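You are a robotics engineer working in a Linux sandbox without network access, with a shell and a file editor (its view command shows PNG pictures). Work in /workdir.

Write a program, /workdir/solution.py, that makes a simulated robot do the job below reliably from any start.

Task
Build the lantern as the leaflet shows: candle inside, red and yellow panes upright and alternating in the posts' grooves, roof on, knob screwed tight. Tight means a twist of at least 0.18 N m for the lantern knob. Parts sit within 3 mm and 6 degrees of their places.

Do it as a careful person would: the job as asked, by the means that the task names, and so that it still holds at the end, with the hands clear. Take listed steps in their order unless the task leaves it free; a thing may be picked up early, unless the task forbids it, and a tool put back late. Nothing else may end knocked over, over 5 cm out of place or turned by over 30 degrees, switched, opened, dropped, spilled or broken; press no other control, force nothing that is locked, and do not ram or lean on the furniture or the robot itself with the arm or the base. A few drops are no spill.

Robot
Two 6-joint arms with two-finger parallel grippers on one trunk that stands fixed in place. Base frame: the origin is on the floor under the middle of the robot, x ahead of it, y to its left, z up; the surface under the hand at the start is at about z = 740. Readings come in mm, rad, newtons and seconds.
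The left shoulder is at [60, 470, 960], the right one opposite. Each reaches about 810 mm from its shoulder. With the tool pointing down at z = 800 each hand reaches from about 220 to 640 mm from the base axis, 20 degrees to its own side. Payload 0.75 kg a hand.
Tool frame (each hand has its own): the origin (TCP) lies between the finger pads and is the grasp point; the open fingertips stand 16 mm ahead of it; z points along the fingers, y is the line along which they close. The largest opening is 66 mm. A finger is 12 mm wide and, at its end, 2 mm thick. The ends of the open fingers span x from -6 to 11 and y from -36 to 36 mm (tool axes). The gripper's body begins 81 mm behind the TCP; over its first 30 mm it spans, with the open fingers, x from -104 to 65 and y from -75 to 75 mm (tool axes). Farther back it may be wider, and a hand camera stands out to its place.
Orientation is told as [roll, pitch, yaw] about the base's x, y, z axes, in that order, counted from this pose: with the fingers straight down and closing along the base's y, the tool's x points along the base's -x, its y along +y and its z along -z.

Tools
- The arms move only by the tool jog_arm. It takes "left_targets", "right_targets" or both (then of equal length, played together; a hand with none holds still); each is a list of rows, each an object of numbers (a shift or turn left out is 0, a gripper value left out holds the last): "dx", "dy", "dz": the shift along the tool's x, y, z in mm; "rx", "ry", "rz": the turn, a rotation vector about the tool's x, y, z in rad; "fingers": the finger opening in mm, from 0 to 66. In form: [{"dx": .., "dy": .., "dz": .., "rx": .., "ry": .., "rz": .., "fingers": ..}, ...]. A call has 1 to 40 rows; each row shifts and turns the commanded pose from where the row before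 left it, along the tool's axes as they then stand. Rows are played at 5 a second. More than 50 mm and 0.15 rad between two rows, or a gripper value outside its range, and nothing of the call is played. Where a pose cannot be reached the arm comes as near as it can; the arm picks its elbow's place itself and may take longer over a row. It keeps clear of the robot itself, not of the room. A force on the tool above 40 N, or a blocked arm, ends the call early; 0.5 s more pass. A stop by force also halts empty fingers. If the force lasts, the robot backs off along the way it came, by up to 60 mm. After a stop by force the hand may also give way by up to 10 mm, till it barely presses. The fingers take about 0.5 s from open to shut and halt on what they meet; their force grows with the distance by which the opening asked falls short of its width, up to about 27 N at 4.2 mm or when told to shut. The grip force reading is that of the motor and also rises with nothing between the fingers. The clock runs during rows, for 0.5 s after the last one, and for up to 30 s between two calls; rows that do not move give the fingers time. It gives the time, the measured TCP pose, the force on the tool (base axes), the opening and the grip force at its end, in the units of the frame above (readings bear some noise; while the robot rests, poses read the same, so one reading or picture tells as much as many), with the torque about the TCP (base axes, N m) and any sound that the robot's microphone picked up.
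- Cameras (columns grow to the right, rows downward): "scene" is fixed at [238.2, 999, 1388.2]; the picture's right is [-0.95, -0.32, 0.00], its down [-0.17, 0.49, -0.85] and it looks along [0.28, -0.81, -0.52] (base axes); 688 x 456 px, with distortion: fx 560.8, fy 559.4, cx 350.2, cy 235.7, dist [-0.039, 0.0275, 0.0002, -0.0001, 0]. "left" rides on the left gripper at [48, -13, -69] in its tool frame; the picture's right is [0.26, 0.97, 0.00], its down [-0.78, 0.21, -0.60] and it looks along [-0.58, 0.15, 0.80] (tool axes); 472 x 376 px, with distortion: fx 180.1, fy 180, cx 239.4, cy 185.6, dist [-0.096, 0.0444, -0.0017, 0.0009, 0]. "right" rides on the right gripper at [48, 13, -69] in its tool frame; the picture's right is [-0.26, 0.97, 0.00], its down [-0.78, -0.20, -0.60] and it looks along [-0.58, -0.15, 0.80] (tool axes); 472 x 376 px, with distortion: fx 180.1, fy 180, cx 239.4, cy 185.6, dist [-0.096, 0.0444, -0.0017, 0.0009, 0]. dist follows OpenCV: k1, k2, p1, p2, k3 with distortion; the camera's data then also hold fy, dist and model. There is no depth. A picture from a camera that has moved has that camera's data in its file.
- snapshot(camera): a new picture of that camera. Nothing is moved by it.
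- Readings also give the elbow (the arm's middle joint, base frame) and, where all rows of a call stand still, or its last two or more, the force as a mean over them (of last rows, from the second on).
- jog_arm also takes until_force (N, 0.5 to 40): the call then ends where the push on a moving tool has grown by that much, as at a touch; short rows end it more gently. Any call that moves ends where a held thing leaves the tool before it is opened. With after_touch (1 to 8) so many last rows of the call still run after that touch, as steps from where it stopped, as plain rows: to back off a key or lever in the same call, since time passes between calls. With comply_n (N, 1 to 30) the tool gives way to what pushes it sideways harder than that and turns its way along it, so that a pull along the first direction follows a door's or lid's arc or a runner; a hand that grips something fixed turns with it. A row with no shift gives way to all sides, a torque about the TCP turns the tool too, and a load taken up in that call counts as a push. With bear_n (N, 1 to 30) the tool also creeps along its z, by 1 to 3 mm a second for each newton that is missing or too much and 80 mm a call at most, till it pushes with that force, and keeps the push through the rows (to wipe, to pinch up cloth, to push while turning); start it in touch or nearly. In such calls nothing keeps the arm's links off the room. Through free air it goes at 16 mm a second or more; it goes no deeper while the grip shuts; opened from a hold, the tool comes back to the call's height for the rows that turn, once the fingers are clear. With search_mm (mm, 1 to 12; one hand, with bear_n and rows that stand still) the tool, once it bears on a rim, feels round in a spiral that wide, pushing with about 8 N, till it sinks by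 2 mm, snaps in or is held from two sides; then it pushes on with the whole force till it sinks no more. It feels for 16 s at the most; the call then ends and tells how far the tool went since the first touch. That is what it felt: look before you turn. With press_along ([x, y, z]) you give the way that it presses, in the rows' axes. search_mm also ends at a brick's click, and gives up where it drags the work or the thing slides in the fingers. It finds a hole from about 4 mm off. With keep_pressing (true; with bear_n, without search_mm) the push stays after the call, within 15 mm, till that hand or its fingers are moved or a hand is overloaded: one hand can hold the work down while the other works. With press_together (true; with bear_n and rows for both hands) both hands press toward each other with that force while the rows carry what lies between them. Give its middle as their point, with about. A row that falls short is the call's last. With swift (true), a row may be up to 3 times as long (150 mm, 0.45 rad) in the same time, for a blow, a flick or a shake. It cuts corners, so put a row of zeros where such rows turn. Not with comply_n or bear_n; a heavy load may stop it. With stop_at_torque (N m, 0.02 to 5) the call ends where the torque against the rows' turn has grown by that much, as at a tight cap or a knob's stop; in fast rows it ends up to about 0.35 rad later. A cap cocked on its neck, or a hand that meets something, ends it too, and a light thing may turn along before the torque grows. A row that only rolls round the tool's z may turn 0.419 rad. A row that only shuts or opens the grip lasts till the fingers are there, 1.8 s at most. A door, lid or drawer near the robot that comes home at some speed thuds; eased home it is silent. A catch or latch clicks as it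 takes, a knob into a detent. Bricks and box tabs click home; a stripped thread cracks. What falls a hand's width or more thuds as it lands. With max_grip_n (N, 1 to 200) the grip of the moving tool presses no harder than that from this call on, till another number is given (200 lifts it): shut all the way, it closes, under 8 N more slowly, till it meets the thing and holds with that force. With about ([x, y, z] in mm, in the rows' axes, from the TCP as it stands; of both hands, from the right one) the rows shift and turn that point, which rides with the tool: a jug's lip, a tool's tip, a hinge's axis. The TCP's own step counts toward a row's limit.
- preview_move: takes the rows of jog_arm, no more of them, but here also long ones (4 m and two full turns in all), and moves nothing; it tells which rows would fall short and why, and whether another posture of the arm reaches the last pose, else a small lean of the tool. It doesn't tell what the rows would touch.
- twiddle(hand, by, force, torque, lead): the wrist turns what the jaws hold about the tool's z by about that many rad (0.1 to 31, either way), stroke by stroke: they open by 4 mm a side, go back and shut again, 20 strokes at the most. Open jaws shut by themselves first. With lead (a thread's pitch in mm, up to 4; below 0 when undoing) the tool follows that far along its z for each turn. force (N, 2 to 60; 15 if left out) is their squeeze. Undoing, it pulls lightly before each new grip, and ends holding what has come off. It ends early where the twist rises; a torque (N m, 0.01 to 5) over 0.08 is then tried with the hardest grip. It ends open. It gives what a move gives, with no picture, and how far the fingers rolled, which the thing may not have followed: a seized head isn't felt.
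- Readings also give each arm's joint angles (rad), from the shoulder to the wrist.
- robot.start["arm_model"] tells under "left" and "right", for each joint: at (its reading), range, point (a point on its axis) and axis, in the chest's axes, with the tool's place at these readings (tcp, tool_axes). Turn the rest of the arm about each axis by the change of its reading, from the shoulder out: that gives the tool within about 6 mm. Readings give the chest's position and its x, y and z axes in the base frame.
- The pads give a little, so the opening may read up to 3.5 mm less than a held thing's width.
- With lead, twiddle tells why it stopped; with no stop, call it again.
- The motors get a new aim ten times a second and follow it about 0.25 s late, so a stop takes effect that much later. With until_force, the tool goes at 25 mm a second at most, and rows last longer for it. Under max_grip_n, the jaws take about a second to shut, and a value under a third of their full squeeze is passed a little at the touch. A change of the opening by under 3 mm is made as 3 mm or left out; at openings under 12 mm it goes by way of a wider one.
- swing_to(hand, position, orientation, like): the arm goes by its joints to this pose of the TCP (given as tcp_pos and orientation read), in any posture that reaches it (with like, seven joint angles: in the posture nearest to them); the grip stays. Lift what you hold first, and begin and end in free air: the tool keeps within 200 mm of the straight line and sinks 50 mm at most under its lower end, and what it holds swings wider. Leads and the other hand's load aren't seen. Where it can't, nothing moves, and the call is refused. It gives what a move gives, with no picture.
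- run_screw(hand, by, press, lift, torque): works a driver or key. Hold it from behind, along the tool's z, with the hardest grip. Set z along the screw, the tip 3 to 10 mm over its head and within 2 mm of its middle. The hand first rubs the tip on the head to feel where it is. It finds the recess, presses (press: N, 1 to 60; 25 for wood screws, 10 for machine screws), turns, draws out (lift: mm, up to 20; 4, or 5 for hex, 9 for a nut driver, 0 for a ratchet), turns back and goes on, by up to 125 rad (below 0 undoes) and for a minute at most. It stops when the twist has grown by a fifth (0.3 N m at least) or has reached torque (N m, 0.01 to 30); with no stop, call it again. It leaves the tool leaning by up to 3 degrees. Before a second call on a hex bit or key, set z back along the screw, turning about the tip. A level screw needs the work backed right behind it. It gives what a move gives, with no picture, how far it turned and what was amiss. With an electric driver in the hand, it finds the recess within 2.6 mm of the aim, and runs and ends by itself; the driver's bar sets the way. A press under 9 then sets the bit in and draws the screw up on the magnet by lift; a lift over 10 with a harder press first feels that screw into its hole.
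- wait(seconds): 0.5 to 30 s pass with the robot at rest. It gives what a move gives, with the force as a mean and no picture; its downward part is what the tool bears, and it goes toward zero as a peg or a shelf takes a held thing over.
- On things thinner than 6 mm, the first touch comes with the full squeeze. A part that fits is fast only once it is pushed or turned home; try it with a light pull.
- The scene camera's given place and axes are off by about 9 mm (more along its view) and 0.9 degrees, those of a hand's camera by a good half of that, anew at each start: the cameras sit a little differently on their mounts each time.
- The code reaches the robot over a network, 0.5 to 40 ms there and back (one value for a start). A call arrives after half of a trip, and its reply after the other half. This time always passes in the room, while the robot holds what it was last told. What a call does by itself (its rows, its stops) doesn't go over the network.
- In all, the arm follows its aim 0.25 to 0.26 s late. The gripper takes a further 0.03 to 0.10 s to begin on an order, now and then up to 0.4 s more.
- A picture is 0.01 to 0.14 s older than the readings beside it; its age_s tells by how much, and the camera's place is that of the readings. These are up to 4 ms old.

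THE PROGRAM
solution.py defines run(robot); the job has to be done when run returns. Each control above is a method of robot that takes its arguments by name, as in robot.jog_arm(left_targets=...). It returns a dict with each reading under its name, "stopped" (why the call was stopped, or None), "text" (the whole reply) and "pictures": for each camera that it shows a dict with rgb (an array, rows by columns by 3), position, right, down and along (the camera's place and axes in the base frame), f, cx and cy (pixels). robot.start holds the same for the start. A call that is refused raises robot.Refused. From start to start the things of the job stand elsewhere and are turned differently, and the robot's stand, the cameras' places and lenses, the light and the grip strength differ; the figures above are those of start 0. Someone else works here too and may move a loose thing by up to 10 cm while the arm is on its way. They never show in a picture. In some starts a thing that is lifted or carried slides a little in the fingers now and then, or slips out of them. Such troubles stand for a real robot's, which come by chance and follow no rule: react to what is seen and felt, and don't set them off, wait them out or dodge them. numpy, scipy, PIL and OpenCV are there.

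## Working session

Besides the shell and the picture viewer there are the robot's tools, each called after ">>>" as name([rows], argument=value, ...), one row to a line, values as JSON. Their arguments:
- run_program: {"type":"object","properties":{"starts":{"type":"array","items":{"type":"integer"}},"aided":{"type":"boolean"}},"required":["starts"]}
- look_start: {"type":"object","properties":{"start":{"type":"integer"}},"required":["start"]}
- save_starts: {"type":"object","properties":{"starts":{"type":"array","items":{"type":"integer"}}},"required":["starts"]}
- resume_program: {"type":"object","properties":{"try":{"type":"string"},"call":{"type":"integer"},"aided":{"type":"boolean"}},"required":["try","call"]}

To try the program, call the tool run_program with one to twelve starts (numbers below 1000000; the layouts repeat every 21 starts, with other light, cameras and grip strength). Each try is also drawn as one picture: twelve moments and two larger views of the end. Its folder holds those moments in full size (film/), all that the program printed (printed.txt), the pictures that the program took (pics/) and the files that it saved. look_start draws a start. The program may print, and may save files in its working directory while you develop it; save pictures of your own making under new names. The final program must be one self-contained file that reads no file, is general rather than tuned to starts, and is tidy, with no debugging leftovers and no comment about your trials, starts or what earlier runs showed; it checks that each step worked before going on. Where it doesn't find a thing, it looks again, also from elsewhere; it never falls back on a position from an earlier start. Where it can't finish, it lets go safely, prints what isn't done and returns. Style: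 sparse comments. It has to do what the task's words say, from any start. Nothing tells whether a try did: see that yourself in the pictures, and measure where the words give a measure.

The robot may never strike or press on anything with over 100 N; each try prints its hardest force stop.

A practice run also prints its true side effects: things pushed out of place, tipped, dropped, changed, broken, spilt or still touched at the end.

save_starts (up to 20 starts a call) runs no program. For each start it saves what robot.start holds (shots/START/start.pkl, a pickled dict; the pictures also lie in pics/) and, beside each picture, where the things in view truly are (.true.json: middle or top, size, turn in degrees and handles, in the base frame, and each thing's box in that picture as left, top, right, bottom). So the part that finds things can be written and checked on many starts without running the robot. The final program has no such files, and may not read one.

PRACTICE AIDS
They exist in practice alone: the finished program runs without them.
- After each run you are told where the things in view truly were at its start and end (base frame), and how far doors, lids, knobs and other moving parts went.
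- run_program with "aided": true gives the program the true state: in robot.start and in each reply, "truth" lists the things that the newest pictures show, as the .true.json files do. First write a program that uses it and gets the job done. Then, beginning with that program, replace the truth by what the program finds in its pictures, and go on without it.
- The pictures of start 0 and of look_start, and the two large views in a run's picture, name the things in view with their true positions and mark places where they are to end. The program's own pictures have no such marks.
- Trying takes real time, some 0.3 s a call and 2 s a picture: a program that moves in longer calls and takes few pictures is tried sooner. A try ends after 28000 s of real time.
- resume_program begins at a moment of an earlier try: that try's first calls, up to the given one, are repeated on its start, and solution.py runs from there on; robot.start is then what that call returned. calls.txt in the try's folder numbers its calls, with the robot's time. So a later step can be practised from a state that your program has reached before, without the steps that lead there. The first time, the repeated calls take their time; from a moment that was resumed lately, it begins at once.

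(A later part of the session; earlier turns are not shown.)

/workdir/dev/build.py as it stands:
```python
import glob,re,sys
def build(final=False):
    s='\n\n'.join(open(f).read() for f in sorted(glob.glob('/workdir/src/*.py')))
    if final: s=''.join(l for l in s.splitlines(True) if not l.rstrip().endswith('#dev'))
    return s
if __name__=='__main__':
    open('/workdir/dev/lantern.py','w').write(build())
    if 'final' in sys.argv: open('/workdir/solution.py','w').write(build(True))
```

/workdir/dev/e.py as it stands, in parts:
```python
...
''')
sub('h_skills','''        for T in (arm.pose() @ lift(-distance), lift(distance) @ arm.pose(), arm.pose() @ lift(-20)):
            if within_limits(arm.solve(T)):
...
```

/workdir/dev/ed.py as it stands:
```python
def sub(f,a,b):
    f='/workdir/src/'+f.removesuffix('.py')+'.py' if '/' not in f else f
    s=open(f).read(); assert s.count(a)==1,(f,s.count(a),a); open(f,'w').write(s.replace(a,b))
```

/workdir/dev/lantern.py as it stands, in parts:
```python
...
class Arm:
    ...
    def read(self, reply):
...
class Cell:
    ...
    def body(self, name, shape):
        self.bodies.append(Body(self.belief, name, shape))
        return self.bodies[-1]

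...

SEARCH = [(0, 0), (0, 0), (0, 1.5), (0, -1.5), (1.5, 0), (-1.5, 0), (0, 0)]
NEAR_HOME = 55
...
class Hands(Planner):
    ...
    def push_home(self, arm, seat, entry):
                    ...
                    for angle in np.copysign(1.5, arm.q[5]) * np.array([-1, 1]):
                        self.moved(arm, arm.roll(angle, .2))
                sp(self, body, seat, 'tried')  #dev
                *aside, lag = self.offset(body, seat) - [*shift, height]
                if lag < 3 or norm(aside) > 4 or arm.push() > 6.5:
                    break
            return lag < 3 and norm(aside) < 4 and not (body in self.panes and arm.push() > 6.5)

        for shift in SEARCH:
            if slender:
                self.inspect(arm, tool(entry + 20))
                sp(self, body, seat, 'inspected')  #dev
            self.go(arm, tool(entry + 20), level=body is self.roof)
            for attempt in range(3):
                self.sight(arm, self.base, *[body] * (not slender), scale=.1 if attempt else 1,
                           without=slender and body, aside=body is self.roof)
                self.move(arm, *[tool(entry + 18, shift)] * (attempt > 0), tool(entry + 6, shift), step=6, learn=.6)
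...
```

```bash
cd /workdir && python3 dev/build.py final; for r in runs/055_*; do echo == $r; grep -c shown $r/out.txt; grep "TROUBLE\|confirm" $r/out.txt | cut -c1-150; grep bears $r/out.txt | awk '{printf "%s:%s/%s ", substr($2,1,1),$4,$3}'; echo; grep seated $r/out.txt | tr -s ' ' | tr '\n' ';'; echo; grep torques -A1 $r/out.txt | tail -2; done
```

```text
== runs/055_start112
13
s:0.99/73 l:0.85/43 s:1.0/47 l:0.9/44 s:0.95/37 l:0.65/46 s:1.0/38 l:0.8/47 s:0.95/75 l:0.92/40 s:0.97/53 l:0.84/40 s:0.97/48 l:0.92/71 s:1.0/62 l:0.94/85 s:0.84/43 r:0.24/76 s:1.0/45 r:0.84/77 s:0.98/65 l:0.9/65 s:0.98/60 l:0.91/72 s:1.0/47 l:0.83/70 
 seated candle [ 1.3 0.2 -0.1] 0.88/160; seated post 2 [-1.7 -0.2 -1.2] 0.95/27; seated post 1 [ 1.1 0. -0.7] 0.91/35; seated post 0 [-0.4 -0.4 -2.2] 0.88/38; seated post 5 [-1.4 -0.2 -0.7] 1.00/27; seated post 3 [ 0.1 -0.1 -2. ] 0.89/42; seated post 4 [-0. -0. -0.1] 0.52/24; seated pane 0 [-0. -0.3 0.4] 0.99/95; seated pane 3 [-0.2 0.2 0.7] 0.91/41; seated pane 2 [-0. 0.1 0.4] 0.94/79; seated pane 1 [-0.2 -0.1 0.9] 0.97/83; seated pane 5 [-0.1 -0.8 -0.3] 0.90/91; seated pane 4 [ 0.1 -0.5 1.3] 1.00/93; seated roof [ 0.6 0.5 -0. ] 0.95/264; seated knob [-1.6 -0.2 2.4] 0.77/103;
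   torques [0.32 0.28 0.32 0.28 0.43 0.41 0.49 0.42 0.46 0.56 0.54 0.56 0.45 0.46 0.39 0.37 0.33 0.3  0.41 0.52] 32.7
END n=571 t=1105.6 cpu=100
== runs/055_start36
12
s:0.95/58 l:0.89/55 s:0.97/30 l:0.92/67 s:1.0/65 l:0.88/69 s:1.0/59 l:0.91/55 s:1.0/37 l:0.9/68 s:1.0/45 l:0.91/70 s:1.0/52 l:0.79/73 s:1.0/61 l:0.94/59 s:0.99/54 l:0.92/76 s:0.71/45 l:0.57/84 s:0.9/86 l:0.97/59 s:0.98/92 l:1.0/76 
 seated candle [-0.6 -0.1 0.1] 0.78/154; seated post 0 [ 0.6 0.4 -1.8] 0.87/38; seated post 3 [ 0.5 0.3 -1.8] 0.91/38; seated post 2 [ 0.7 -0.1 -1.7] 0.91/41; seated post 1 [-0.1 0.1 -1.2] 0.89/35; seated post 5 [ 0.9 -0.1 -1.4] 0.95/37; seated post 4 [ 0.2 0.2 -1.7] 0.90/36; seated pane 0 [0.1 0.5 0.6] 0.98/86; seated pane 3 [0.1 0. 0.7] 1.00/93; seated pane 1 [-0.3 0.5 0.6] 0.80/62; seated pane 4 [-0.1 0.4 0.9] 0.97/48; seated pane 2 [ 0.1 -0.8 0.9] 0.99/94; seated pane 5 [-0.2 -0. 0.4] 0.80/48; seated roof [ 0.3 0.6 -0.1] 0.98/304; seated knob [-0.5 0.6 1.4] 0.80/98;
   torques [0.35 0.33 0.3  0.28 0.26 0.18 0.22 0.28 0.31 0.3  0.34 0.3  0.3  0.19 0.21 0.3  0.3  0.31 0.24 0.21] 20.1
END n=561 t=1046.3 cpu=88
== runs/055_start64
12
  TROUBLE 251 the pane 3 is not where it was @mount_pane/fit/insert
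    confirm pane 3 0.94/57 [-0.  -0.2  0.9]
s:0.96/55 l:1.0/38 s:0.96/28 l:0.92/39 s:1.0/33 l:1.0/38 s:1.0/36 l:0.93/40 s:1.0/29 l:0.86/38 s:1.0/33 l:0.61/38 s:1.0/32 l:0.94/78 s:0.99/39 l:0.97/78 s:0.99/69 l:1.0/67 s:1.0/61 l:0.99/72 s:0.99/40 l:1.0/65 s:0.99/35 l:0.92/73 
 seated candle [-0.4 0.8 -0.6] 0.84/133; seated post 5 [-1.6 -0.1 -0.8] 0.74/23; seated post 0 [ 0.2 -0.1 -1.8] 0.95/41; seated post 2 [-1.6 -0.1 0. ] 0.71/20; seated post 3 [-0. -0.2 -1.1] 0.93/41; seated post 1 [-1.9 -0.2 -0.7] 0.90/32; seated post 4 [-2.3 -0.2 0. ] 0.85/23; seated pane 0 [-0. -0.1 0.3] 0.96/45; seated pane 3 [-0. 0.2 -0. ] 0.54/21; seated pane 2 [-0. 0.4 0.2] 0.99/80; seated pane 5 [-0. 0. 0.1] 0.97/39; seated pane 1 [0.2 0.6 0.3] 0.99/78; seated pane 4 [0.1 0.1 0.3] 0.94/76; seated roof [ 0.5 0.7 -0.4] 1.00/281; seated knob [-1.7 -0.7 3.3] 0.84/98;
   torques [0.24 0.22 0.27 0.38 0.37 0.44 0.48 0.48 0.48 0.52 0.53 0.44 0.19 0.23 0.26 0.37 0.38 0.41 0.16 0.13] 31.1
END n=550 t=1105.2 cpu=95
== runs/055_start65
17
s:1.0/34 l:0.92/46 s:0.94/34 l:0.94/54 s:0.97/38 l:0.97/53 s:1.0/40 l:0.9/53 s:1.0/35 l:0.92/53 s:0.96/43 l:0.88/51 s:1.0/95 l:0.8/52 s:0.98/47 l:0.78/55 s:1.0/50 l:0.94/42 s:1.0/75 l:0.81/42 s:1.0/87 l:0.93/47 s:0.71/68 r:0.77/77 s:0.95/44 r:0.98/81 s:0.98/43 r:0.99/76 s:0.98/56 r:0.99/87 s:0.98/71 l:0.83/70 s:0.99/74 l:0.91/77 
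 seated candle [ 1. -0.8 -0.5] 0.89/141; seated post 2 [ 0.3 -0.2 -1.6] 0.94/24; seated post 1 [-1.8 -0.2 -0.5] 1.00/28; seated post 3 [ 0.3 -0.1 -1.5] 0.91/38; seated post 5 [-1. -0.1 -0.6] 0.97/30; seated post 0 [-0.2 -0.2 -1.7] 0.94/40; seated post 4 [ 0.5 0.1 -0.2] 0.88/20; seated pane 5 [-0.1 -0.2 0.2] 0.99/62; seated pane 2 [-0.2 -0.8 0.5] 0.95/51; seated pane 1 [-0. -0.7 0.5] 1.00/62; seated pane 4 [-0.2 0. 0.9] 0.83/38; seated pane 0 [0.3 0.8 0.2] 0.96/101; seated pane 3 [ 0.2 -0.6 0.1] 0.99/84; seated roof [ 0.6 0.2 -0.8] 0.97/298; seated knob [-0.3 -0.2 1.2] 0.75/97;
   torques [0.33 0.35 0.44 0.36 0.36 0.36 0.32 0.37 0.29 0.34 0.41 0.42 0.47 0.49 0.48 0.55 0.45 0.45 0.36 0.34] 33.1
END n=603 t=1148.2 cpu=95
== runs/055_start66
12
s:0.98/42 l:0.83/58 s:0.95/31 l:0.89/56 s:0.95/48 l:0.81/70 s:0.98/62 l:0.87/56 s:0.86/27 l:0.8/56 s:0.92/28 l:0.78/57 s:0.95/68 l:0.98/63 s:1.0/71 l:0.86/60 s:0.97/63 l:0.82/60 s:0.77/75 l:0.71/88 s:0.96/61 l:0.89/76 s:0.95/40 l:0.91/75 
 seated candle [ 0.4 -1.7 -0.6] 0.64/143; seated post 5 [ 0.8 -0.4 -1.6] 0.99/36; seated post 3 [ 0.6 0.4 -2.3] 0.92/36; seated post 2 [ 0.5 -0.4 -2.2] 0.95/47; seated post 0 [ 0.2 0.3 -2.1] 0.91/38; seated post 1 [ 0.4 -0.5 -1.5] 0.96/28; seated post 4 [ 0.2 -0.2 -1.5] 0.97/31; seated pane 0 [0. 2.3 1.5] 0.90/104; seated pane 3 [-0. -0.2 1.2] 0.78/95; seated pane 1 [ 0. -1.4 1.3] 0.89/89; seated pane 4 [-0.3 1.3 0.8] 0.72/36; seated pane 5 [-0.2 0.3 0.5] 0.81/64; seated pane 2 [-0.3 1. 0.7] 0.93/59; seated roof [-0.2 0.2 -0.9] 0.92/316; seated knob [-0.7 0.2 2.2] 0.84/102;
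   torques [0.34 0.37 0.28 0.29 0.26 0.25 0.21 0.14 0.19 0.2  0.26 0.36 0.26 0.28 0.3  0.19 0.24 0.21 0.23 0.37] 21.0
END n=558 t=1065.7 cpu=94
== runs/055_start73
12
  TROUBLE 118 the candle does not go in @mount_candle/mount/fit/insert/push_home
s:1.0/47 l:0.99/50 s:1.0/56 l:0.93/52 s:1.0/61 l:0.89/54 s:1.0/87 l:0.93/53 s:1.0/81 l:0.57/51 s:0.96/50 l:0.9/52 s:1.0/68 l:0.86/66 s:0.97/60 l:0.97/80 s:1.0/64 l:0.97/87 s:1.0/76 l:0.88/72 s:0.94/73 l:0.89/81 s:0.89/70 l:0.74/80 
 seated candle [-1.5 0.5 -2. ] 0.55/125; seated post 0 [-0.3 -0.7 -1.9] 0.93/44; seated post 3 [ 0.3 -0.6 -1.7] 0.93/42; seated post 2 [-2.3 -0.1 0.6] 0.72/29; seated post 1 [ 0.1 -0.7 -1.1] 0.89/41; seated post 5 [-1.2 -0.2 0.2] 0.77/18; seated post 4 [ 0.1 -0.2 -1.2] 0.93/42; seated pane 0 [-0. -0.3 0.4] 0.99/80; seated pane 3 [-0. -0. -0.] 0.98/32; seated pane 1 [-0.2 0.5 0.5] 0.87/29; seated pane 5 [-0.2 -0. -0.3] 1.00/80; seated pane 2 [-0.1 -0. 0.1] 0.75/29; seated pane 4 [0.2 0.5 1.1] 0.92/83; seated roof [ 0.9 0.5 -0.2] 0.99/316; seated knob [-0.7 -0.5 2.6] 0.80/102;
   torques [0.3  0.28 0.24 0.23 0.27 0.33 0.34 0.37 0.43 0.44 0.5  0.48 0.53 0.42 0.41 0.39 0.29 0.27 0.27 0.35] 33.1
END n=642 t=1251.3 cpu=127
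```

View /workdir/runs/055_start64/film.png

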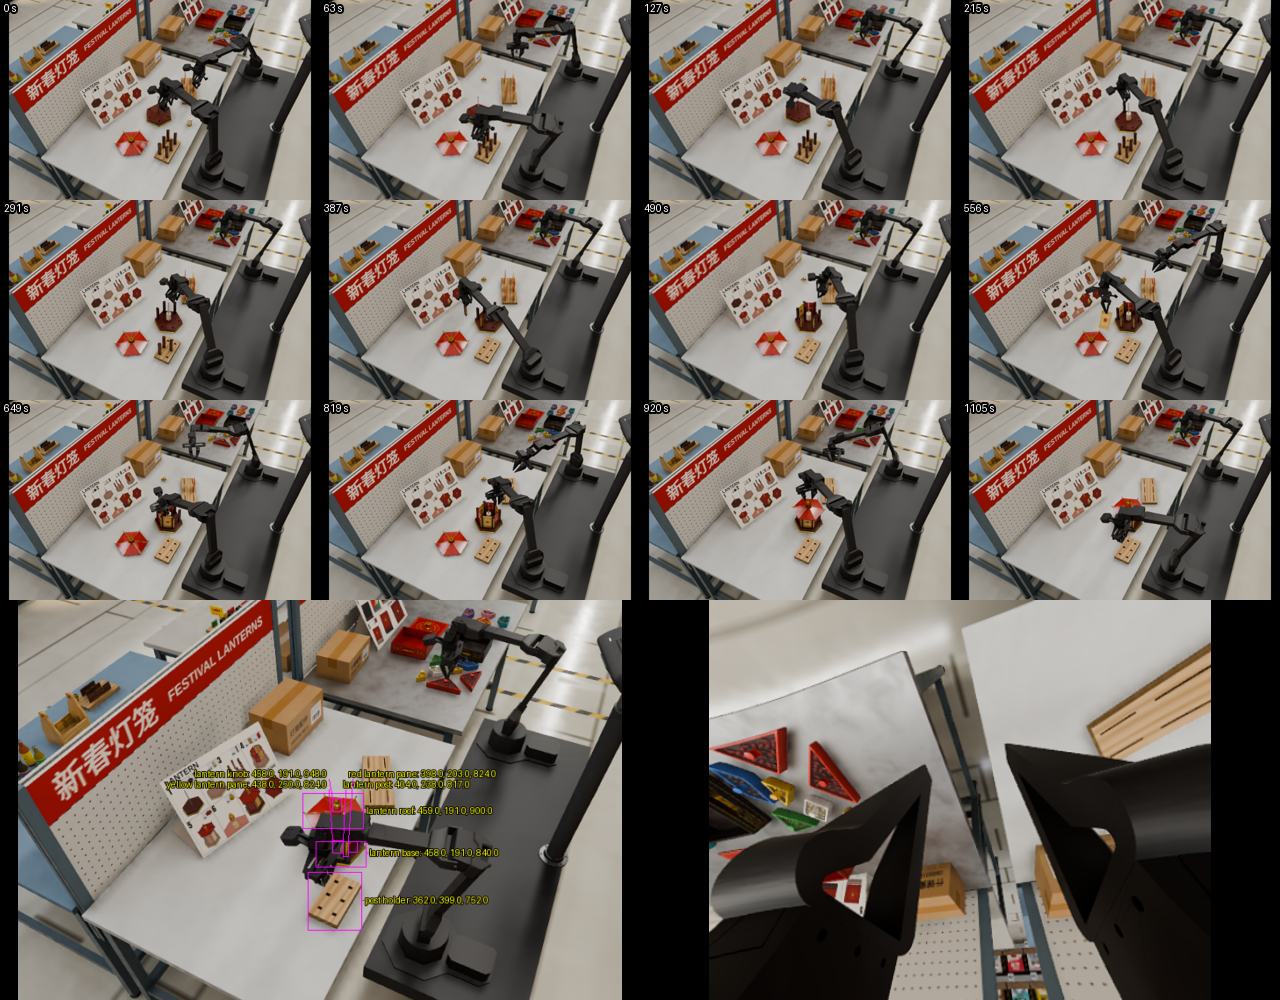

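```bash
cd /workdir && awk '/^fetch candle/{p=1} p{print} /seated candle/{exit}' runs/055_start73/out.txt | cut -c1-170 | head -90
```

```text
fetch candle 7.3 r-42>l60 [466. 266. 769.]
   shut n=66 t=161 err=[-0.5 -0.6  1. ] w=30.9
   shut n=80 t=180 err=[ 1.2 -0.8  2.6] w=30.9
   over (0, 0) t=193 tip=[  0.6   0.7 175.5] rot=[ 0.  -0.2 -0.1] Fz=1.7 inhand=[ 0.   0.5  0.6 -0.1 -0.6 -0. ] fit=0.88/80
   tried    t=195 tip=[  0.5   0.9 170.8] rot=[ 0.4 -0.5  0. ] Fz=9.8
   over (0, 0) t=199 tip=[ -0.1  -0.3 175.3] rot=[-0.   0.1  0.2] Fz=1.0 inhand=[ 0.7  0.6  0.5 -0.4 -0.9  0.1] fit=0.79/101
   tried    t=201 tip=[ -0.2   0.5 170.8] rot=[ 0.7 -0.2 -0.1] Fz=8.0
   over (0, 1.5) t=205 tip=[ -0.6   1.3 177.3] rot=[ 0.2  0.3 -0.2] Fz=1.8 inhand=[ 0.6  0.7  0.3 -0.4 -0.2  0.2] fit=0.75/84
   tried    t=207 tip=[ -0.2   2.2 170.4] rot=[ 0.7 -0.4 -0.2] Fz=7.9
   over (0, -1.5) t=211 tip=[  1.1  -1.2 177.1] rot=[-0.2  0.1  0.1] Fz=3.1 inhand=[ 0.6  0.8  0.2 -0.5  0.1  0.2] fit=0.80/98
   tried    t=213 tip=[  1.3  -1.7 170.3] rot=[ 0.4 -0.2 -0.2] Fz=7.4
   over (1.5, 0) t=217 tip=[  1.9  -0.6 174. ] rot=[-0.3 -0.  -0.3] Fz=1.1 inhand=[ 0.6  0.6  0.3 -1.2  0.1  0.5] fit=0.80/84
   tried    t=219 tip=[  1.9  -0.  170.5] rot=[ 0.4 -0.9  0.1] Fz=6.8
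   over (-1.5, 0) t=223 tip=[ -1.1   0.4 176. ] rot=[ 0.1  0.3 -0. ] Fz=1.4 inhand=[ 0.5  0.8  0.  -1.1  0.7  0.5] fit=0.81/86
   tried    t=225 tip=[ -0.9   0.3 170.1] rot=[ 0.7 -0.5  0.1] Fz=6.3
   tried    t=227 tip=[ -0.6   0.4 170. ] rot=[ 1.1 -0.6 -0.1] Fz=10.3
   over (0, 0) t=231 tip=[  0.8  -0.6 178.1] rot=[ 0.1  0.2 -0. ] Fz=2.9 inhand=[ 0.6  0.6  0.4 -1.5 -0.7  0.7] fit=0.83/104
   tried    t=233 tip=[  0.   -0.2 170.7] rot=[ 0.5 -0.3 -0.3] Fz=6.8
  TROUBLE 118 the candle does not go in @mount_candle/mount/fit/insert/push_home
    watch base:0.88/237 roof:0.98/166 knob:0.00/0 post r:0.99/238 pane r:1.00/78 []
STEP mount_candle call 120
fetch candle 0.8 l60 [466. 269. 769.]
   over (0, 0) t=254 tip=[ -0.5   0.3 175.8] rot=[0.4 0.4 0.4] Fz=2.4 inhand=[ 1.5  0.5 -0.2 -1.3  1.2  0.7] fit=0.78/88
   tried    t=256 tip=[  0.3   0.2 170.6] rot=[-0.3 -1.   0.3] Fz=8.5
   over (0, 0) t=260 tip=[  0.5   1.9 177. ] rot=[ 0.5 -0.1  0.3] Fz=2.8 inhand=[ 1.3  0.6 -0.5 -1.   2.2  0.6] fit=0.74/88
   over (0, 0) t=263 tip=[ -0.3   0.6 176.3] rot=[-0.   0.4  0.2] Fz=2.4 inhand=[ 1.2  0.6 -0.5 -0.8  2.2  0.6] fit=0.74/88
   tried    t=265 tip=[  2.5  -0.  167.9] rot=[-0.3 -0.4  0.4] Fz=5.2
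   tried    t=266 tip=[  2.7   0.1 159.3] rot=[-0.1 -0.6  0.7] Fz=3.1
   home     t=271 tip=[3.1 0.6 0.2] rot=[-0.2 -0.5  0.9] Fz=7.8
    sight ['candle'] 1.0 [0.67]
    sight ['candle'] 5 [0.69]
   seated candle [-1.5  0.5 -2. ] 0.55/125
```

```bash
cd /workdir/dev && python3 - <<'E'
from ed import *
sub('h_skills',"SEARCH = [(0, 0), (0, 0), (0, 1.5), (0, -1.5), (1.5, 0), (-1.5, 0), (0, 0)]","SEARCH = np.array([(0, 0), (0, 0), (0, 1.5), (0, -1.5), (1.5, 0), (-1.5, 0), (0, 0)])")
sub('h_skills',"        for shift in SEARCH:","        for shift in SEARCH * (2 if self.mishaps[body.grasp] and not slender else 1):")
E
cd .. && python3 dev/build.py && cd dev && timeout 300 python3 mock.py 10 | tail -3; cd ..; cp dev/probe.py solution.py
```

```text
10 ok cpu58 move777s | site [471. 284.] cost 0.8 now 3.8 [] base:0.4/l-30 site [471. 284.] cost -5.8 now 0.2 [] candle:7.4/r-42>l60 pane:7.2/r-60>l22 knob:1.4/l-70@337.85. knob:7.1/r110>l0/workdir/dev/lantern.py:692: RuntimeWarning: invalid value encountered in arccos
  bend, pan = np.arccos(np.where(cos > 1, np.nan, cos)), np.arctan2(y, x)
```

>>> run_program(starts=[74,77,78,79,80,81])

```text
start 74: the program ran to its end; ended at 1155 s after 599 calls; force stops 0; side effects: none; picture: runs/056_start74/film.png
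truly, at the start (base frame, mm): lantern base middle [527.0, 123.0, 840.0], turned 177.0 degrees; battery candle middle [382.0, -131.0, 775.0], turned -89.0 degrees; lantern post middle [400.0, 403.0, 811.0], turned 178.0 degrees; lantern post middle [398.0, 348.0, 811.0], turned 178.0 degrees; lantern post middle [396.0, 293.0, 811.0], turned 178.0 degrees; lantern post middle [450.0, 401.0, 811.0], turned 178.0 degrees; lantern post middle [448.0, 346.0, 811.0], turned 178.0 degrees; lantern post middle [446.0, 291.0, 811.0], turned 178.0 degrees; yellow lantern pane middle [500.0, -96.0, 802.0], turned -104.0 degrees; red lantern pane middle [478.0, -187.0, 802.0], turned -104.0 degrees; yellow lantern pane middle [456.0, -277.0, 802.0], turned -104.0 degrees; red lantern pane middle [562.0, -112.0, 802.0], turned -104.0 degrees; yellow lantern pane middle [540.0, -202.0, 802.0], turned -104.0 degrees; red lantern pane middle [518.0, -292.0, 802.0], turned -104.0 degrees; lantern roof middle [608.0, 379.0, 768.0], turned -93.0 degrees; lantern knob middle [707.0, -224.0, 754.0], turned 29.0 degrees
truly, at the end (base frame, mm): lantern base middle [439.0, 131.0, 840.0], turned 138.0 degrees; lantern post middle [370.0, 109.0, 817.0], turned -162.0 degrees; lantern post middle [492.0, 82.0, 817.0], turned -42.0 degrees; lantern post middle [423.0, 60.0, 817.0], turned -102.0 degrees; yellow lantern pane middle [397.0, 85.0, 824.0], turned -43.0 degrees; red lantern pane middle [457.0, 71.0, 824.0], turned 18.0 degrees; lantern roof middle [439.0, 131.0, 900.0], turned -102.0 degrees; lantern knob middle [439.0, 131.0, 948.0], turned -140.0 degrees; post holder middle [423.0, 347.0, 752.0], turned -92.0 degrees
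  TROUBLE 440 the pane 3 is not where it was @mount_pane/fit/insert
END n=599 t=1155.4 cpu=114

start 77: the program ran to its end; ended at 1204 s after 602 calls; force stops 0; side effects: none; picture: runs/056_start77/film.png
truly, at the start (base frame, mm): lantern base middle [633.0, 238.0, 840.0], turned -119.0 degrees; battery candle middle [435.0, 282.0, 775.0], turned -15.0 degrees; lantern post middle [390.0, 462.0, 811.0], turned -177.0 degrees; lantern post middle [393.0, 407.0, 811.0], turned -177.0 degrees; lantern post middle [396.0, 352.0, 811.0], turned -177.0 degrees; lantern post middle [440.0, 465.0, 811.0], turned -177.0 degrees; lantern post middle [443.0, 410.0, 811.0], turned -177.0 degrees; lantern post middle [446.0, 355.0, 811.0], turned -177.0 degrees; yellow lantern pane middle [382.0, 28.0, 802.0], turned -93.0 degrees; red lantern pane middle [377.0, -65.0, 802.0], turned -93.0 degrees; yellow lantern pane middle [372.0, -158.0, 802.0], turned -93.0 degrees; red lantern pane middle [446.0, 25.0, 802.0], turned -93.0 degrees; yellow lantern pane middle [441.0, -68.0, 802.0], turned -93.0 degrees; red lantern pane middle [436.0, -161.0, 802.0], turned -93.0 degrees; lantern roof middle [640.0, 579.0, 768.0], turned 90.0 degrees; lantern knob middle [607.0, -119.0, 754.0], turned 20.0 degrees
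truly, at the end (base frame, mm): lantern base middle [420.0, 624.0, 840.0], turned 150.0 degrees; lantern post middle [358.0, 661.0, 817.0], turned 152.0 degrees; lantern post middle [420.0, 696.0, 817.0], turned 90.0 degrees; lantern post middle [357.0, 589.0, 817.0], turned -151.0 degrees; red lantern pane middle [390.0, 679.0, 824.0], turned -150.0 degrees; yellow lantern pane middle [358.0, 624.0, 824.0], turned -91.0 degrees; lantern roof middle [419.0, 624.0, 900.0], turned 89.0 degrees; lantern knob middle [420.0, 624.0, 948.0], turned -75.0 degrees; post holder middle [418.0, 408.0, 752.0], turned -87.0 degrees; red red date dish middle [471.0, -786.0, 762.0], turned 2.0 degrees
  TROUBLE 324 the pane 1 is not where it was @mount_pane/fit/insert
END n=602 t=1203.5 cpu=105

start 78: the program ran to its end; ended at 1080 s after 558 calls; force stops 0; side effects: none; picture: runs/056_start78/film.png
truly, at the start (base frame, mm): lantern base middle [526.0, 251.0, 840.0], turned 168.0 degrees; battery candle middle [633.0, 12.0, 775.0], turned 110.0 degrees; lantern post middle [373.0, 536.0, 811.0], turned 173.0 degrees; lantern post middle [366.0, 482.0, 811.0], turned 173.0 degrees; lantern post middle [358.0, 427.0, 811.0], turned 173.0 degrees; lantern post middle [422.0, 530.0, 811.0], turned 173.0 degrees; lantern post middle [415.0, 475.0, 811.0], turned 173.0 degrees; lantern post middle [408.0, 421.0, 811.0], turned 173.0 degrees; yellow lantern pane middle [416.0, 25.0, 802.0], turned -71.0 degrees; red lantern pane middle [447.0, -62.0, 802.0], turned -71.0 degrees; yellow lantern pane middle [478.0, -150.0, 802.0], turned -71.0 degrees; red lantern pane middle [477.0, 46.0, 802.0], turned -71.0 degrees; yellow lantern pane middle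 [507.0, -41.0, 802.0], turned -71.0 degrees; red lantern pane middle [538.0, -129.0, 802.0], turned -71.0 degrees; lantern roof middle [579.0, 497.0, 768.0], turned 85.0 degrees; lantern knob middle [384.0, -241.0, 754.0], turned -83.0 degrees
truly, at the end (base frame, mm): lantern base middle [463.0, 260.0, 840.0], turned 150.0 degrees; lantern post middle [525.0, 223.0, 817.0], turned -30.0 degrees; lantern post middle [462.0, 187.0, 817.0], turned -91.0 degrees; lantern post middle [401.0, 296.0, 817.0], turned 149.0 degrees; lantern post middle [400.0, 224.0, 817.0], turned -150.0 degrees; yellow lantern pane middle [431.0, 206.0, 824.0], turned -31.0 degrees; red lantern pane middle [493.0, 205.0, 824.0], turned 30.0 degrees; red lantern pane middle [400.0, 260.0, 824.0], turned 90.0 degrees; lantern roof middle [463.0, 259.0, 900.0], turned 29.0 degrees; lantern knob middle [463.0, 260.0, 948.0], turned -139.0 degrees; post holder middle [390.0, 478.0, 752.0], turned -97.0 degrees; red red date dish middle [471.0, -786.0, 762.0], turned 2.0 degrees
END n=558 t=1079.5 cpu=104

start 79: the program ran to its end; ended at 1187 s after 608 calls; force stops 0; side effects: none; picture: runs/056_start79/film.png
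truly, at the start (base frame, mm): lantern base middle [604.0, 153.0, 840.0], turned 168.0 degrees; battery candle middle [402.0, 84.0, 775.0], turned -174.0 degrees; lantern post middle [427.0, 510.0, 811.0], turned 166.0 degrees; lantern post middle [414.0, 456.0, 811.0], turned 166.0 degrees; lantern post middle [401.0, 403.0, 811.0], turned 166.0 degrees; lantern post middle [475.0, 498.0, 811.0], turned 166.0 degrees; lantern post middle [462.0, 445.0, 811.0], turned 166.0 degrees; lantern post middle [449.0, 391.0, 811.0], turned 166.0 degrees; yellow lantern pane middle [543.0, -83.0, 802.0], turned -110.0 degrees; red lantern pane middle [511.0, -170.0, 802.0], turned -110.0 degrees; yellow lantern pane middle [478.0, -257.0, 802.0], turned -110.0 degrees; red lantern pane middle [603.0, -105.0, 802.0], turned -110.0 degrees; yellow lantern pane middle [571.0, -193.0, 802.0], turned -110.0 degrees; red lantern pane middle [538.0, -280.0, 802.0], turned -110.0 degrees; lantern roof middle [656.0, 406.0, 768.0], turned 179.0 degrees; lantern knob middle [404.0, -125.0, 754.0], turned -131.0 degrees
truly, at the end (base frame, mm): lantern base middle [466.0, 222.0, 840.0], turned 90.0 degrees; lantern post middle [528.0, 258.0, 817.0], turned 29.0 degrees; lantern post middle [466.0, 294.0, 817.0], turned 90.0 degrees; lantern post middle [404.0, 258.0, 817.0], turned 150.0 degrees; red lantern pane middle [497.0, 277.0, 824.0], turned 150.0 degrees; yellow lantern pane middle [435.0, 276.0, 824.0], turned -150.0 degrees; lantern roof middle [466.0, 222.0, 900.0], turned 150.0 degrees; lantern knob middle [466.0, 222.0, 948.0], turned -128.0 degrees; post holder middle [438.0, 451.0, 752.0], turned -104.0 degrees
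  TROUBLE 252 the pane rack is not where it was @watch
  TROUBLE 364 the pane 1 is not where it was @mount_pane/fit/insert
END n=608 t=1187.0 cpu=115

start 80: the program ran to its end; ended at 1154 s after 617 calls; force stops 0; side effects: none; picture: runs/056_start80/film.png
truly, at the start (base frame, mm): lantern base middle [515.0, 185.0, 840.0], turned 69.0 degrees; battery candle middle [520.0, -334.0, 775.0], turned -91.0 degrees; lantern post middle [387.0, 488.0, 811.0], turned 174.0 degrees; lantern post middle [381.0, 433.0, 811.0], turned 174.0 degrees; lantern post middle [375.0, 378.0, 811.0], turned 174.0 degrees; lantern post middle [437.0, 482.0, 811.0], turned 174.0 degrees; lantern post middle [431.0, 427.0, 811.0], turned 174.0 degrees; lantern post middle [425.0, 373.0, 811.0], turned 174.0 degrees; yellow lantern pane middle [405.0, -5.0, 802.0], turned -89.0 degrees; red lantern pane middle [406.0, -98.0, 802.0], turned -89.0 degrees; yellow lantern pane middle [408.0, -191.0, 802.0], turned -89.0 degrees; red lantern pane middle [469.0, -4.0, 802.0], turned -89.0 degrees; yellow lantern pane middle [470.0, -97.0, 802.0], turned -89.0 degrees; red lantern pane middle [472.0, -190.0, 802.0], turned -89.0 degrees; lantern roof middle [622.0, 470.0, 768.0], turned -100.0 degrees; lantern knob middle [562.0, -105.0, 754.0], turned 87.0 degrees
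truly, at the end (base frame, mm): lantern base middle [439.0, 207.0, 840.0], turned 89.0 degrees; lantern post middle [376.0, 171.0, 817.0], turned -151.0 degrees; lantern post middle [502.0, 170.0, 817.0], turned -31.0 degrees; lantern post middle [439.0, 135.0, 817.0], turned -92.0 degrees; yellow lantern pane middle [471.0, 152.0, 824.0], turned 29.0 degrees; red lantern pane middle [408.0, 153.0, 824.0], turned 150.0 degrees; lantern roof middle [439.0, 207.0, 900.0], turned -151.0 degrees; lantern knob middle [439.0, 207.0, 948.0], turned -124.0 degrees; post holder middle [406.0, 430.0, 752.0], turned -96.0 degrees
/workdir/dev/lantern.py:692: RuntimeWarning: invalid value encountered in arccos
  bend, pan = np.arccos(np.where(cos > 1, np.nan, cos)), np.arctan2(y, x)
END n=617 t=1153.7 cpu=107

start 81: the program ran to its end; ended at 1166 s after 584 calls; force stops 0; side effects: none; picture: runs/056_start81/film.png
truly, at the start (base frame, mm): lantern base middle [411.0, 180.0, 840.0], turned 177.0 degrees; battery candle middle [640.0, -64.0, 775.0], turned 122.0 degrees; lantern post middle [301.0, 512.0, 811.0], turned 177.0 degrees; lantern post middle [298.0, 457.0, 811.0], turned 177.0 degrees; lantern post middle [296.0, 402.0, 811.0], turned 177.0 degrees; lantern post middle [351.0, 509.0, 811.0], turned 177.0 degrees; lantern post middle [348.0, 454.0, 811.0], turned 177.0 degrees; lantern post middle [345.0, 399.0, 811.0], turned 177.0 degrees; yellow lantern pane middle [427.0, -28.0, 802.0], turned -92.0 degrees; red lantern pane middle [424.0, -121.0, 802.0], turned -92.0 degrees; yellow lantern pane middle [421.0, -214.0, 802.0], turned -92.0 degrees; red lantern pane middle [491.0, -30.0, 802.0], turned -92.0 degrees; yellow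 lantern pane middle [488.0, -123.0, 802.0], turned -92.0 degrees; red lantern pane middle [484.0, -216.0, 802.0], turned -92.0 degrees; lantern roof middle [588.0, 435.0, 768.0], turned 100.0 degrees; lantern knob middle [647.0, 264.0, 754.0], turned -25.0 degrees
truly, at the end (base frame, mm): lantern base middle [412.0, 181.0, 840.0], turned 177.0 degrees; lantern post middle [444.0, 117.0, 817.0], turned -64.0 degrees; lantern post middle [340.0, 185.0, 817.0], turned 177.0 degrees; lantern post middle [372.0, 121.0, 817.0], turned -123.0 degrees; yellow lantern pane middle [356.0, 152.0, 824.0], turned 117.0 degrees; red lantern pane middle [408.0, 118.0, 824.0], turned -4.0 degrees; lantern roof middle [412.0, 181.0, 900.0], turned 57.0 degrees; lantern knob middle [412.0, 181.0, 948.0], turned -44.0 degrees; post holder middle [323.0, 456.0, 752.0], turned -93.0 degrees; red red date dish middle [421.0, -836.0, 762.0], turned 2.0 degrees
  TROUBLE 360 the pane 2 is not where it was @mount_pane/fit/insert
END n=584 t=1165.7 cpu=194
```

```bash
cd /workdir/dev && python3 - <<'E'
from ed import *
import glob
f=[p for p in glob.glob('../src/*.py') if 'np.where(cos > 1' in open(p).read()][0]
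sub(f[7:-3],"np.where(cos > 1, np.nan, cos)","np.where(np.abs(cos) > 1, np.nan, cos)")
E
cd /workdir && python3 dev/build.py final; for r in runs/056_*; do echo == $r; grep -c shown $r/out.txt; grep -B2 -A1 "TROUBLE" $r/out.txt | cut -c1-150; grep confirm $r/out.txt; grep bears $r/out.txt | awk '$4<.7{printf "%s:%s/%s ", substr($2,1,1),$4,$3}'; echo;  grep "knob h\|torques" $r/out.txt | cut -c1-140; done
```

```text
== runs/056_start74
13
    sight ['pane 3'] 5 [0.79]
   seated pane 3 [-0.3  3.2  0.1] 0.53/61
  TROUBLE 440 the pane 3 is not where it was @mount_pane/fit/insert
    lean [ 0.2 -0.2]
    confirm pane 3 0.87/54 [ 0.1 -0.3  0.9]
l:0.69/73 l:0.65/58 
   knob h=6.9 friction=0.07 snug=False t=990
   knob h=6.9 friction=0.07 snug=False t=1006
   knob h=6.1 friction=0.09 snug=False t=1024
   knob h=5.3 friction=0.12 snug=False t=1041
   knob h=4.5 friction=0.07 snug=False t=1060
   knob h=3.8 friction=0.08 snug=False t=1077
   knob h=3.1 friction=0.13 snug=False t=1094
   knob h=2.2 friction=0.06 snug=False t=1111
   knob h=1.2 friction=0.1 snug=True t=1122
   torques [0.16 0.23 0.25 0.28 0.32 0.32 0.37 0.36 0.39 0.35 0.34 0.18 0.22 0.24 0.37 0.34 0.34 0.25 0.19 0.13] 27.0
== runs/056_start77
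17
    sight ['pane 1'] 5 [0.73]
   seated pane 1 [-0.3  0.4  0.4] 0.46/60
  TROUBLE 324 the pane 1 is not where it was @mount_pane/fit/insert
    lean [-0.3 -0.2]
    confirm pane 1 1.00/61 [-0.1 -0.5  1.7]
l:0.5/62 s:0.67/51 s:0.68/47 s:0.65/80 
   knob h=7.5 friction=0.13 snug=False t=1026
   knob h=6.1 friction=0.08 snug=False t=1046
   knob h=5.6 friction=0.03 snug=False t=1066
   knob h=4.8 friction=0.06 snug=False t=1087
   knob h=3.8 friction=0.07 snug=False t=1105
   knob h=3.2 friction=0.09 snug=False t=1124
   knob h=2.6 friction=0.06 snug=False t=1144
   knob h=1.4 friction=0.05 snug=False t=1165
   knob h=1.9 friction=0.1 snug=True t=1174
   torques [0.28 0.22 0.22 0.3  0.36 0.36 0.41 0.41 0.42 0.45 0.48 0.38 0.4  0.35 0.35 0.29 0.22 0.3  0.35 0.49] 31.1
== runs/056_start78
14

   knob h=7.1 friction=0.11 snug=False t=905
   knob h=6.0 friction=0.12 snug=False t=923
   knob h=5.1 friction=0.11 snug=False t=942
   knob h=4.5 friction=0.09 snug=False t=963
   knob h=3.7 friction=0.05 snug=False t=981
   knob h=2.7 friction=0.13 snug=False t=1000
   knob h=1.8 friction=0.12 snug=False t=1019
   knob h=1.2 friction=0.15 snug=False t=1038
   knob h=2.2 friction=0.1 snug=True t=1048
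   torques [0.4  0.44 0.51 0.48 0.51 0.52 0.6  0.57 0.25 0.35 0.35 0.38 0.43 0.48 0.15 0.39 0.33 0.21 0.3  0.16] 32.7
== runs/056_start79
12
    lean [-0.7 -0.5]
    watch base:0.96/402 roof:1.00/256 knob:0.00/0 post r:0.74/113 pane r:0.54/110 []
  TROUBLE 252 the pane rack is not where it was @watch
    spot pane rack 0.55@[ 541. -187.] 0.55@[ 541. -187.] 0.51@[ 537. -197.]
--
   home     t=733 tip=[-1.4  0.2  6.6] rot=[-0.   0.1  0.3] Fz=3.1
   seated pane 1 [-0.3  0.   1.2] 0.58/73
  TROUBLE 364 the pane 1 is not where it was @mount_pane/fit/insert
    lean [-0.8]
    confirm pane 1 0.99/61 [-0.1  1.1  0.6]

   knob h=7.4 friction=0.08 snug=False t=1018
   knob h=6.9 friction=0.08 snug=False t=1038
   knob h=6.2 friction=0.11 snug=False t=1058
   knob h=5.0 friction=0.07 snug=False t=1078
   knob h=4.9 friction=0.11 snug=False t=1095
   knob h=3.8 friction=0.11 snug=False t=1111
   knob h=2.9 friction=0.11 snug=False t=1127
   knob h=2.1 friction=0.13 snug=False t=1143
   knob h=1.4 friction=0.1 snug=True t=1155
   torques [0.38 0.36 0.32 0.32 0.28 0.24 0.22 0.01 0.25 0.31 0.38 0.4  0.31 0.35 0.24 0.2  0.17 0.2  0.24 0.3 ] 26.0
== runs/056_start80
15
l:0.53/74 
   knob h=7.3 friction=0.05 snug=False t=974
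   knob h=7.2 friction=0.09 snug=False t=991
   knob h=6.6 friction=0.08 snug=False t=1012
   knob h=5.7 friction=0.07 snug=False t=1032
   knob h=4.6 friction=0.05 snug=False t=1053
   knob h=3.9 friction=0.05 snug=False t=1072
   knob h=3.0 friction=0.11 snug=False t=1091
   knob h=2.3 friction=0.07 snug=False t=1110
   knob h=1.0 friction=0.08 snug=True t=1122
   torques [0.09 0.14 0.09 0.22 0.19 0.23 0.24 0.25 0.2  0.23 0.18 0.16 0.21 0.31 0.33 0.32 0.33 0.29 0.35 0.31] 22.6
== runs/056_start81
12
   home     t=690 tip=[-0.6  0.4  4.2] rot=[-0.   0.   0.1] Fz=2.7
   seated pane 2 [0. 0. 0.] 0.39/105
  TROUBLE 360 the pane 2 is not where it was @mount_pane/fit/insert
    lean [ 0.1 -0.3]
    confirm pane 2 0.98/69 [0.1 0.3 0.9]

   knob h=7.2 friction=0.09 snug=False t=1002
   knob h=6.8 friction=0.07 snug=False t=1019
   knob h=5.7 friction=0.11 snug=False t=1041
   knob h=4.9 friction=0.08 snug=False t=1059
   knob h=4.3 friction=0.11 snug=False t=1077
   knob h=3.5 friction=0.09 snug=False t=1092
   knob h=2.7 friction=0.12 snug=False t=1108
   knob h=1.6 friction=0.05 snug=False t=1124
   knob h=0.7 friction=0.07 snug=True t=1133
   torques [0.22 0.29 0.28 0.42 0.42 0.42 0.52 0.49 0.43 0.41 0.37 0.33 0.31 0.28 0.3  0.35 0.41 0.54 0.53 0.52] 33.1
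```

View /workdir/runs/056_start77/film.png

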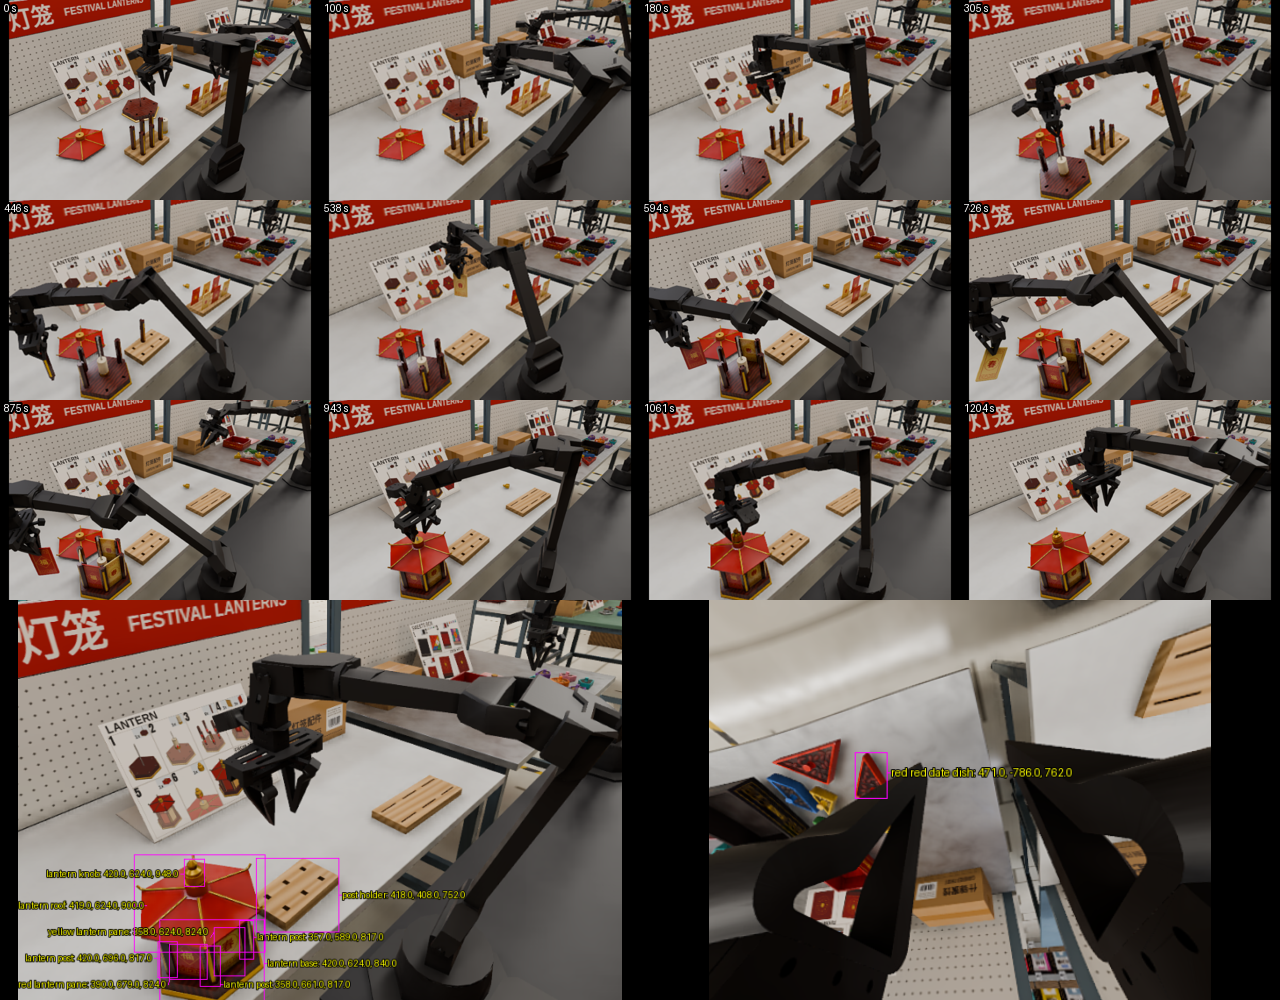

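```bash
cd /workdir && python3 dev/build.py final && python3 dev/lint.py; cp solution.py dev/final_057.py; cp -r src tmp/src_057; grep -n "#dev\|open(\|print(" solution.py; python3 -c "import solution"
```

```text
unused def __len__
unused def __getitem__
unused def __lt__
long []
2549:        print(f'Not done: {", ".join(job.undone())}; {trouble}.')
```

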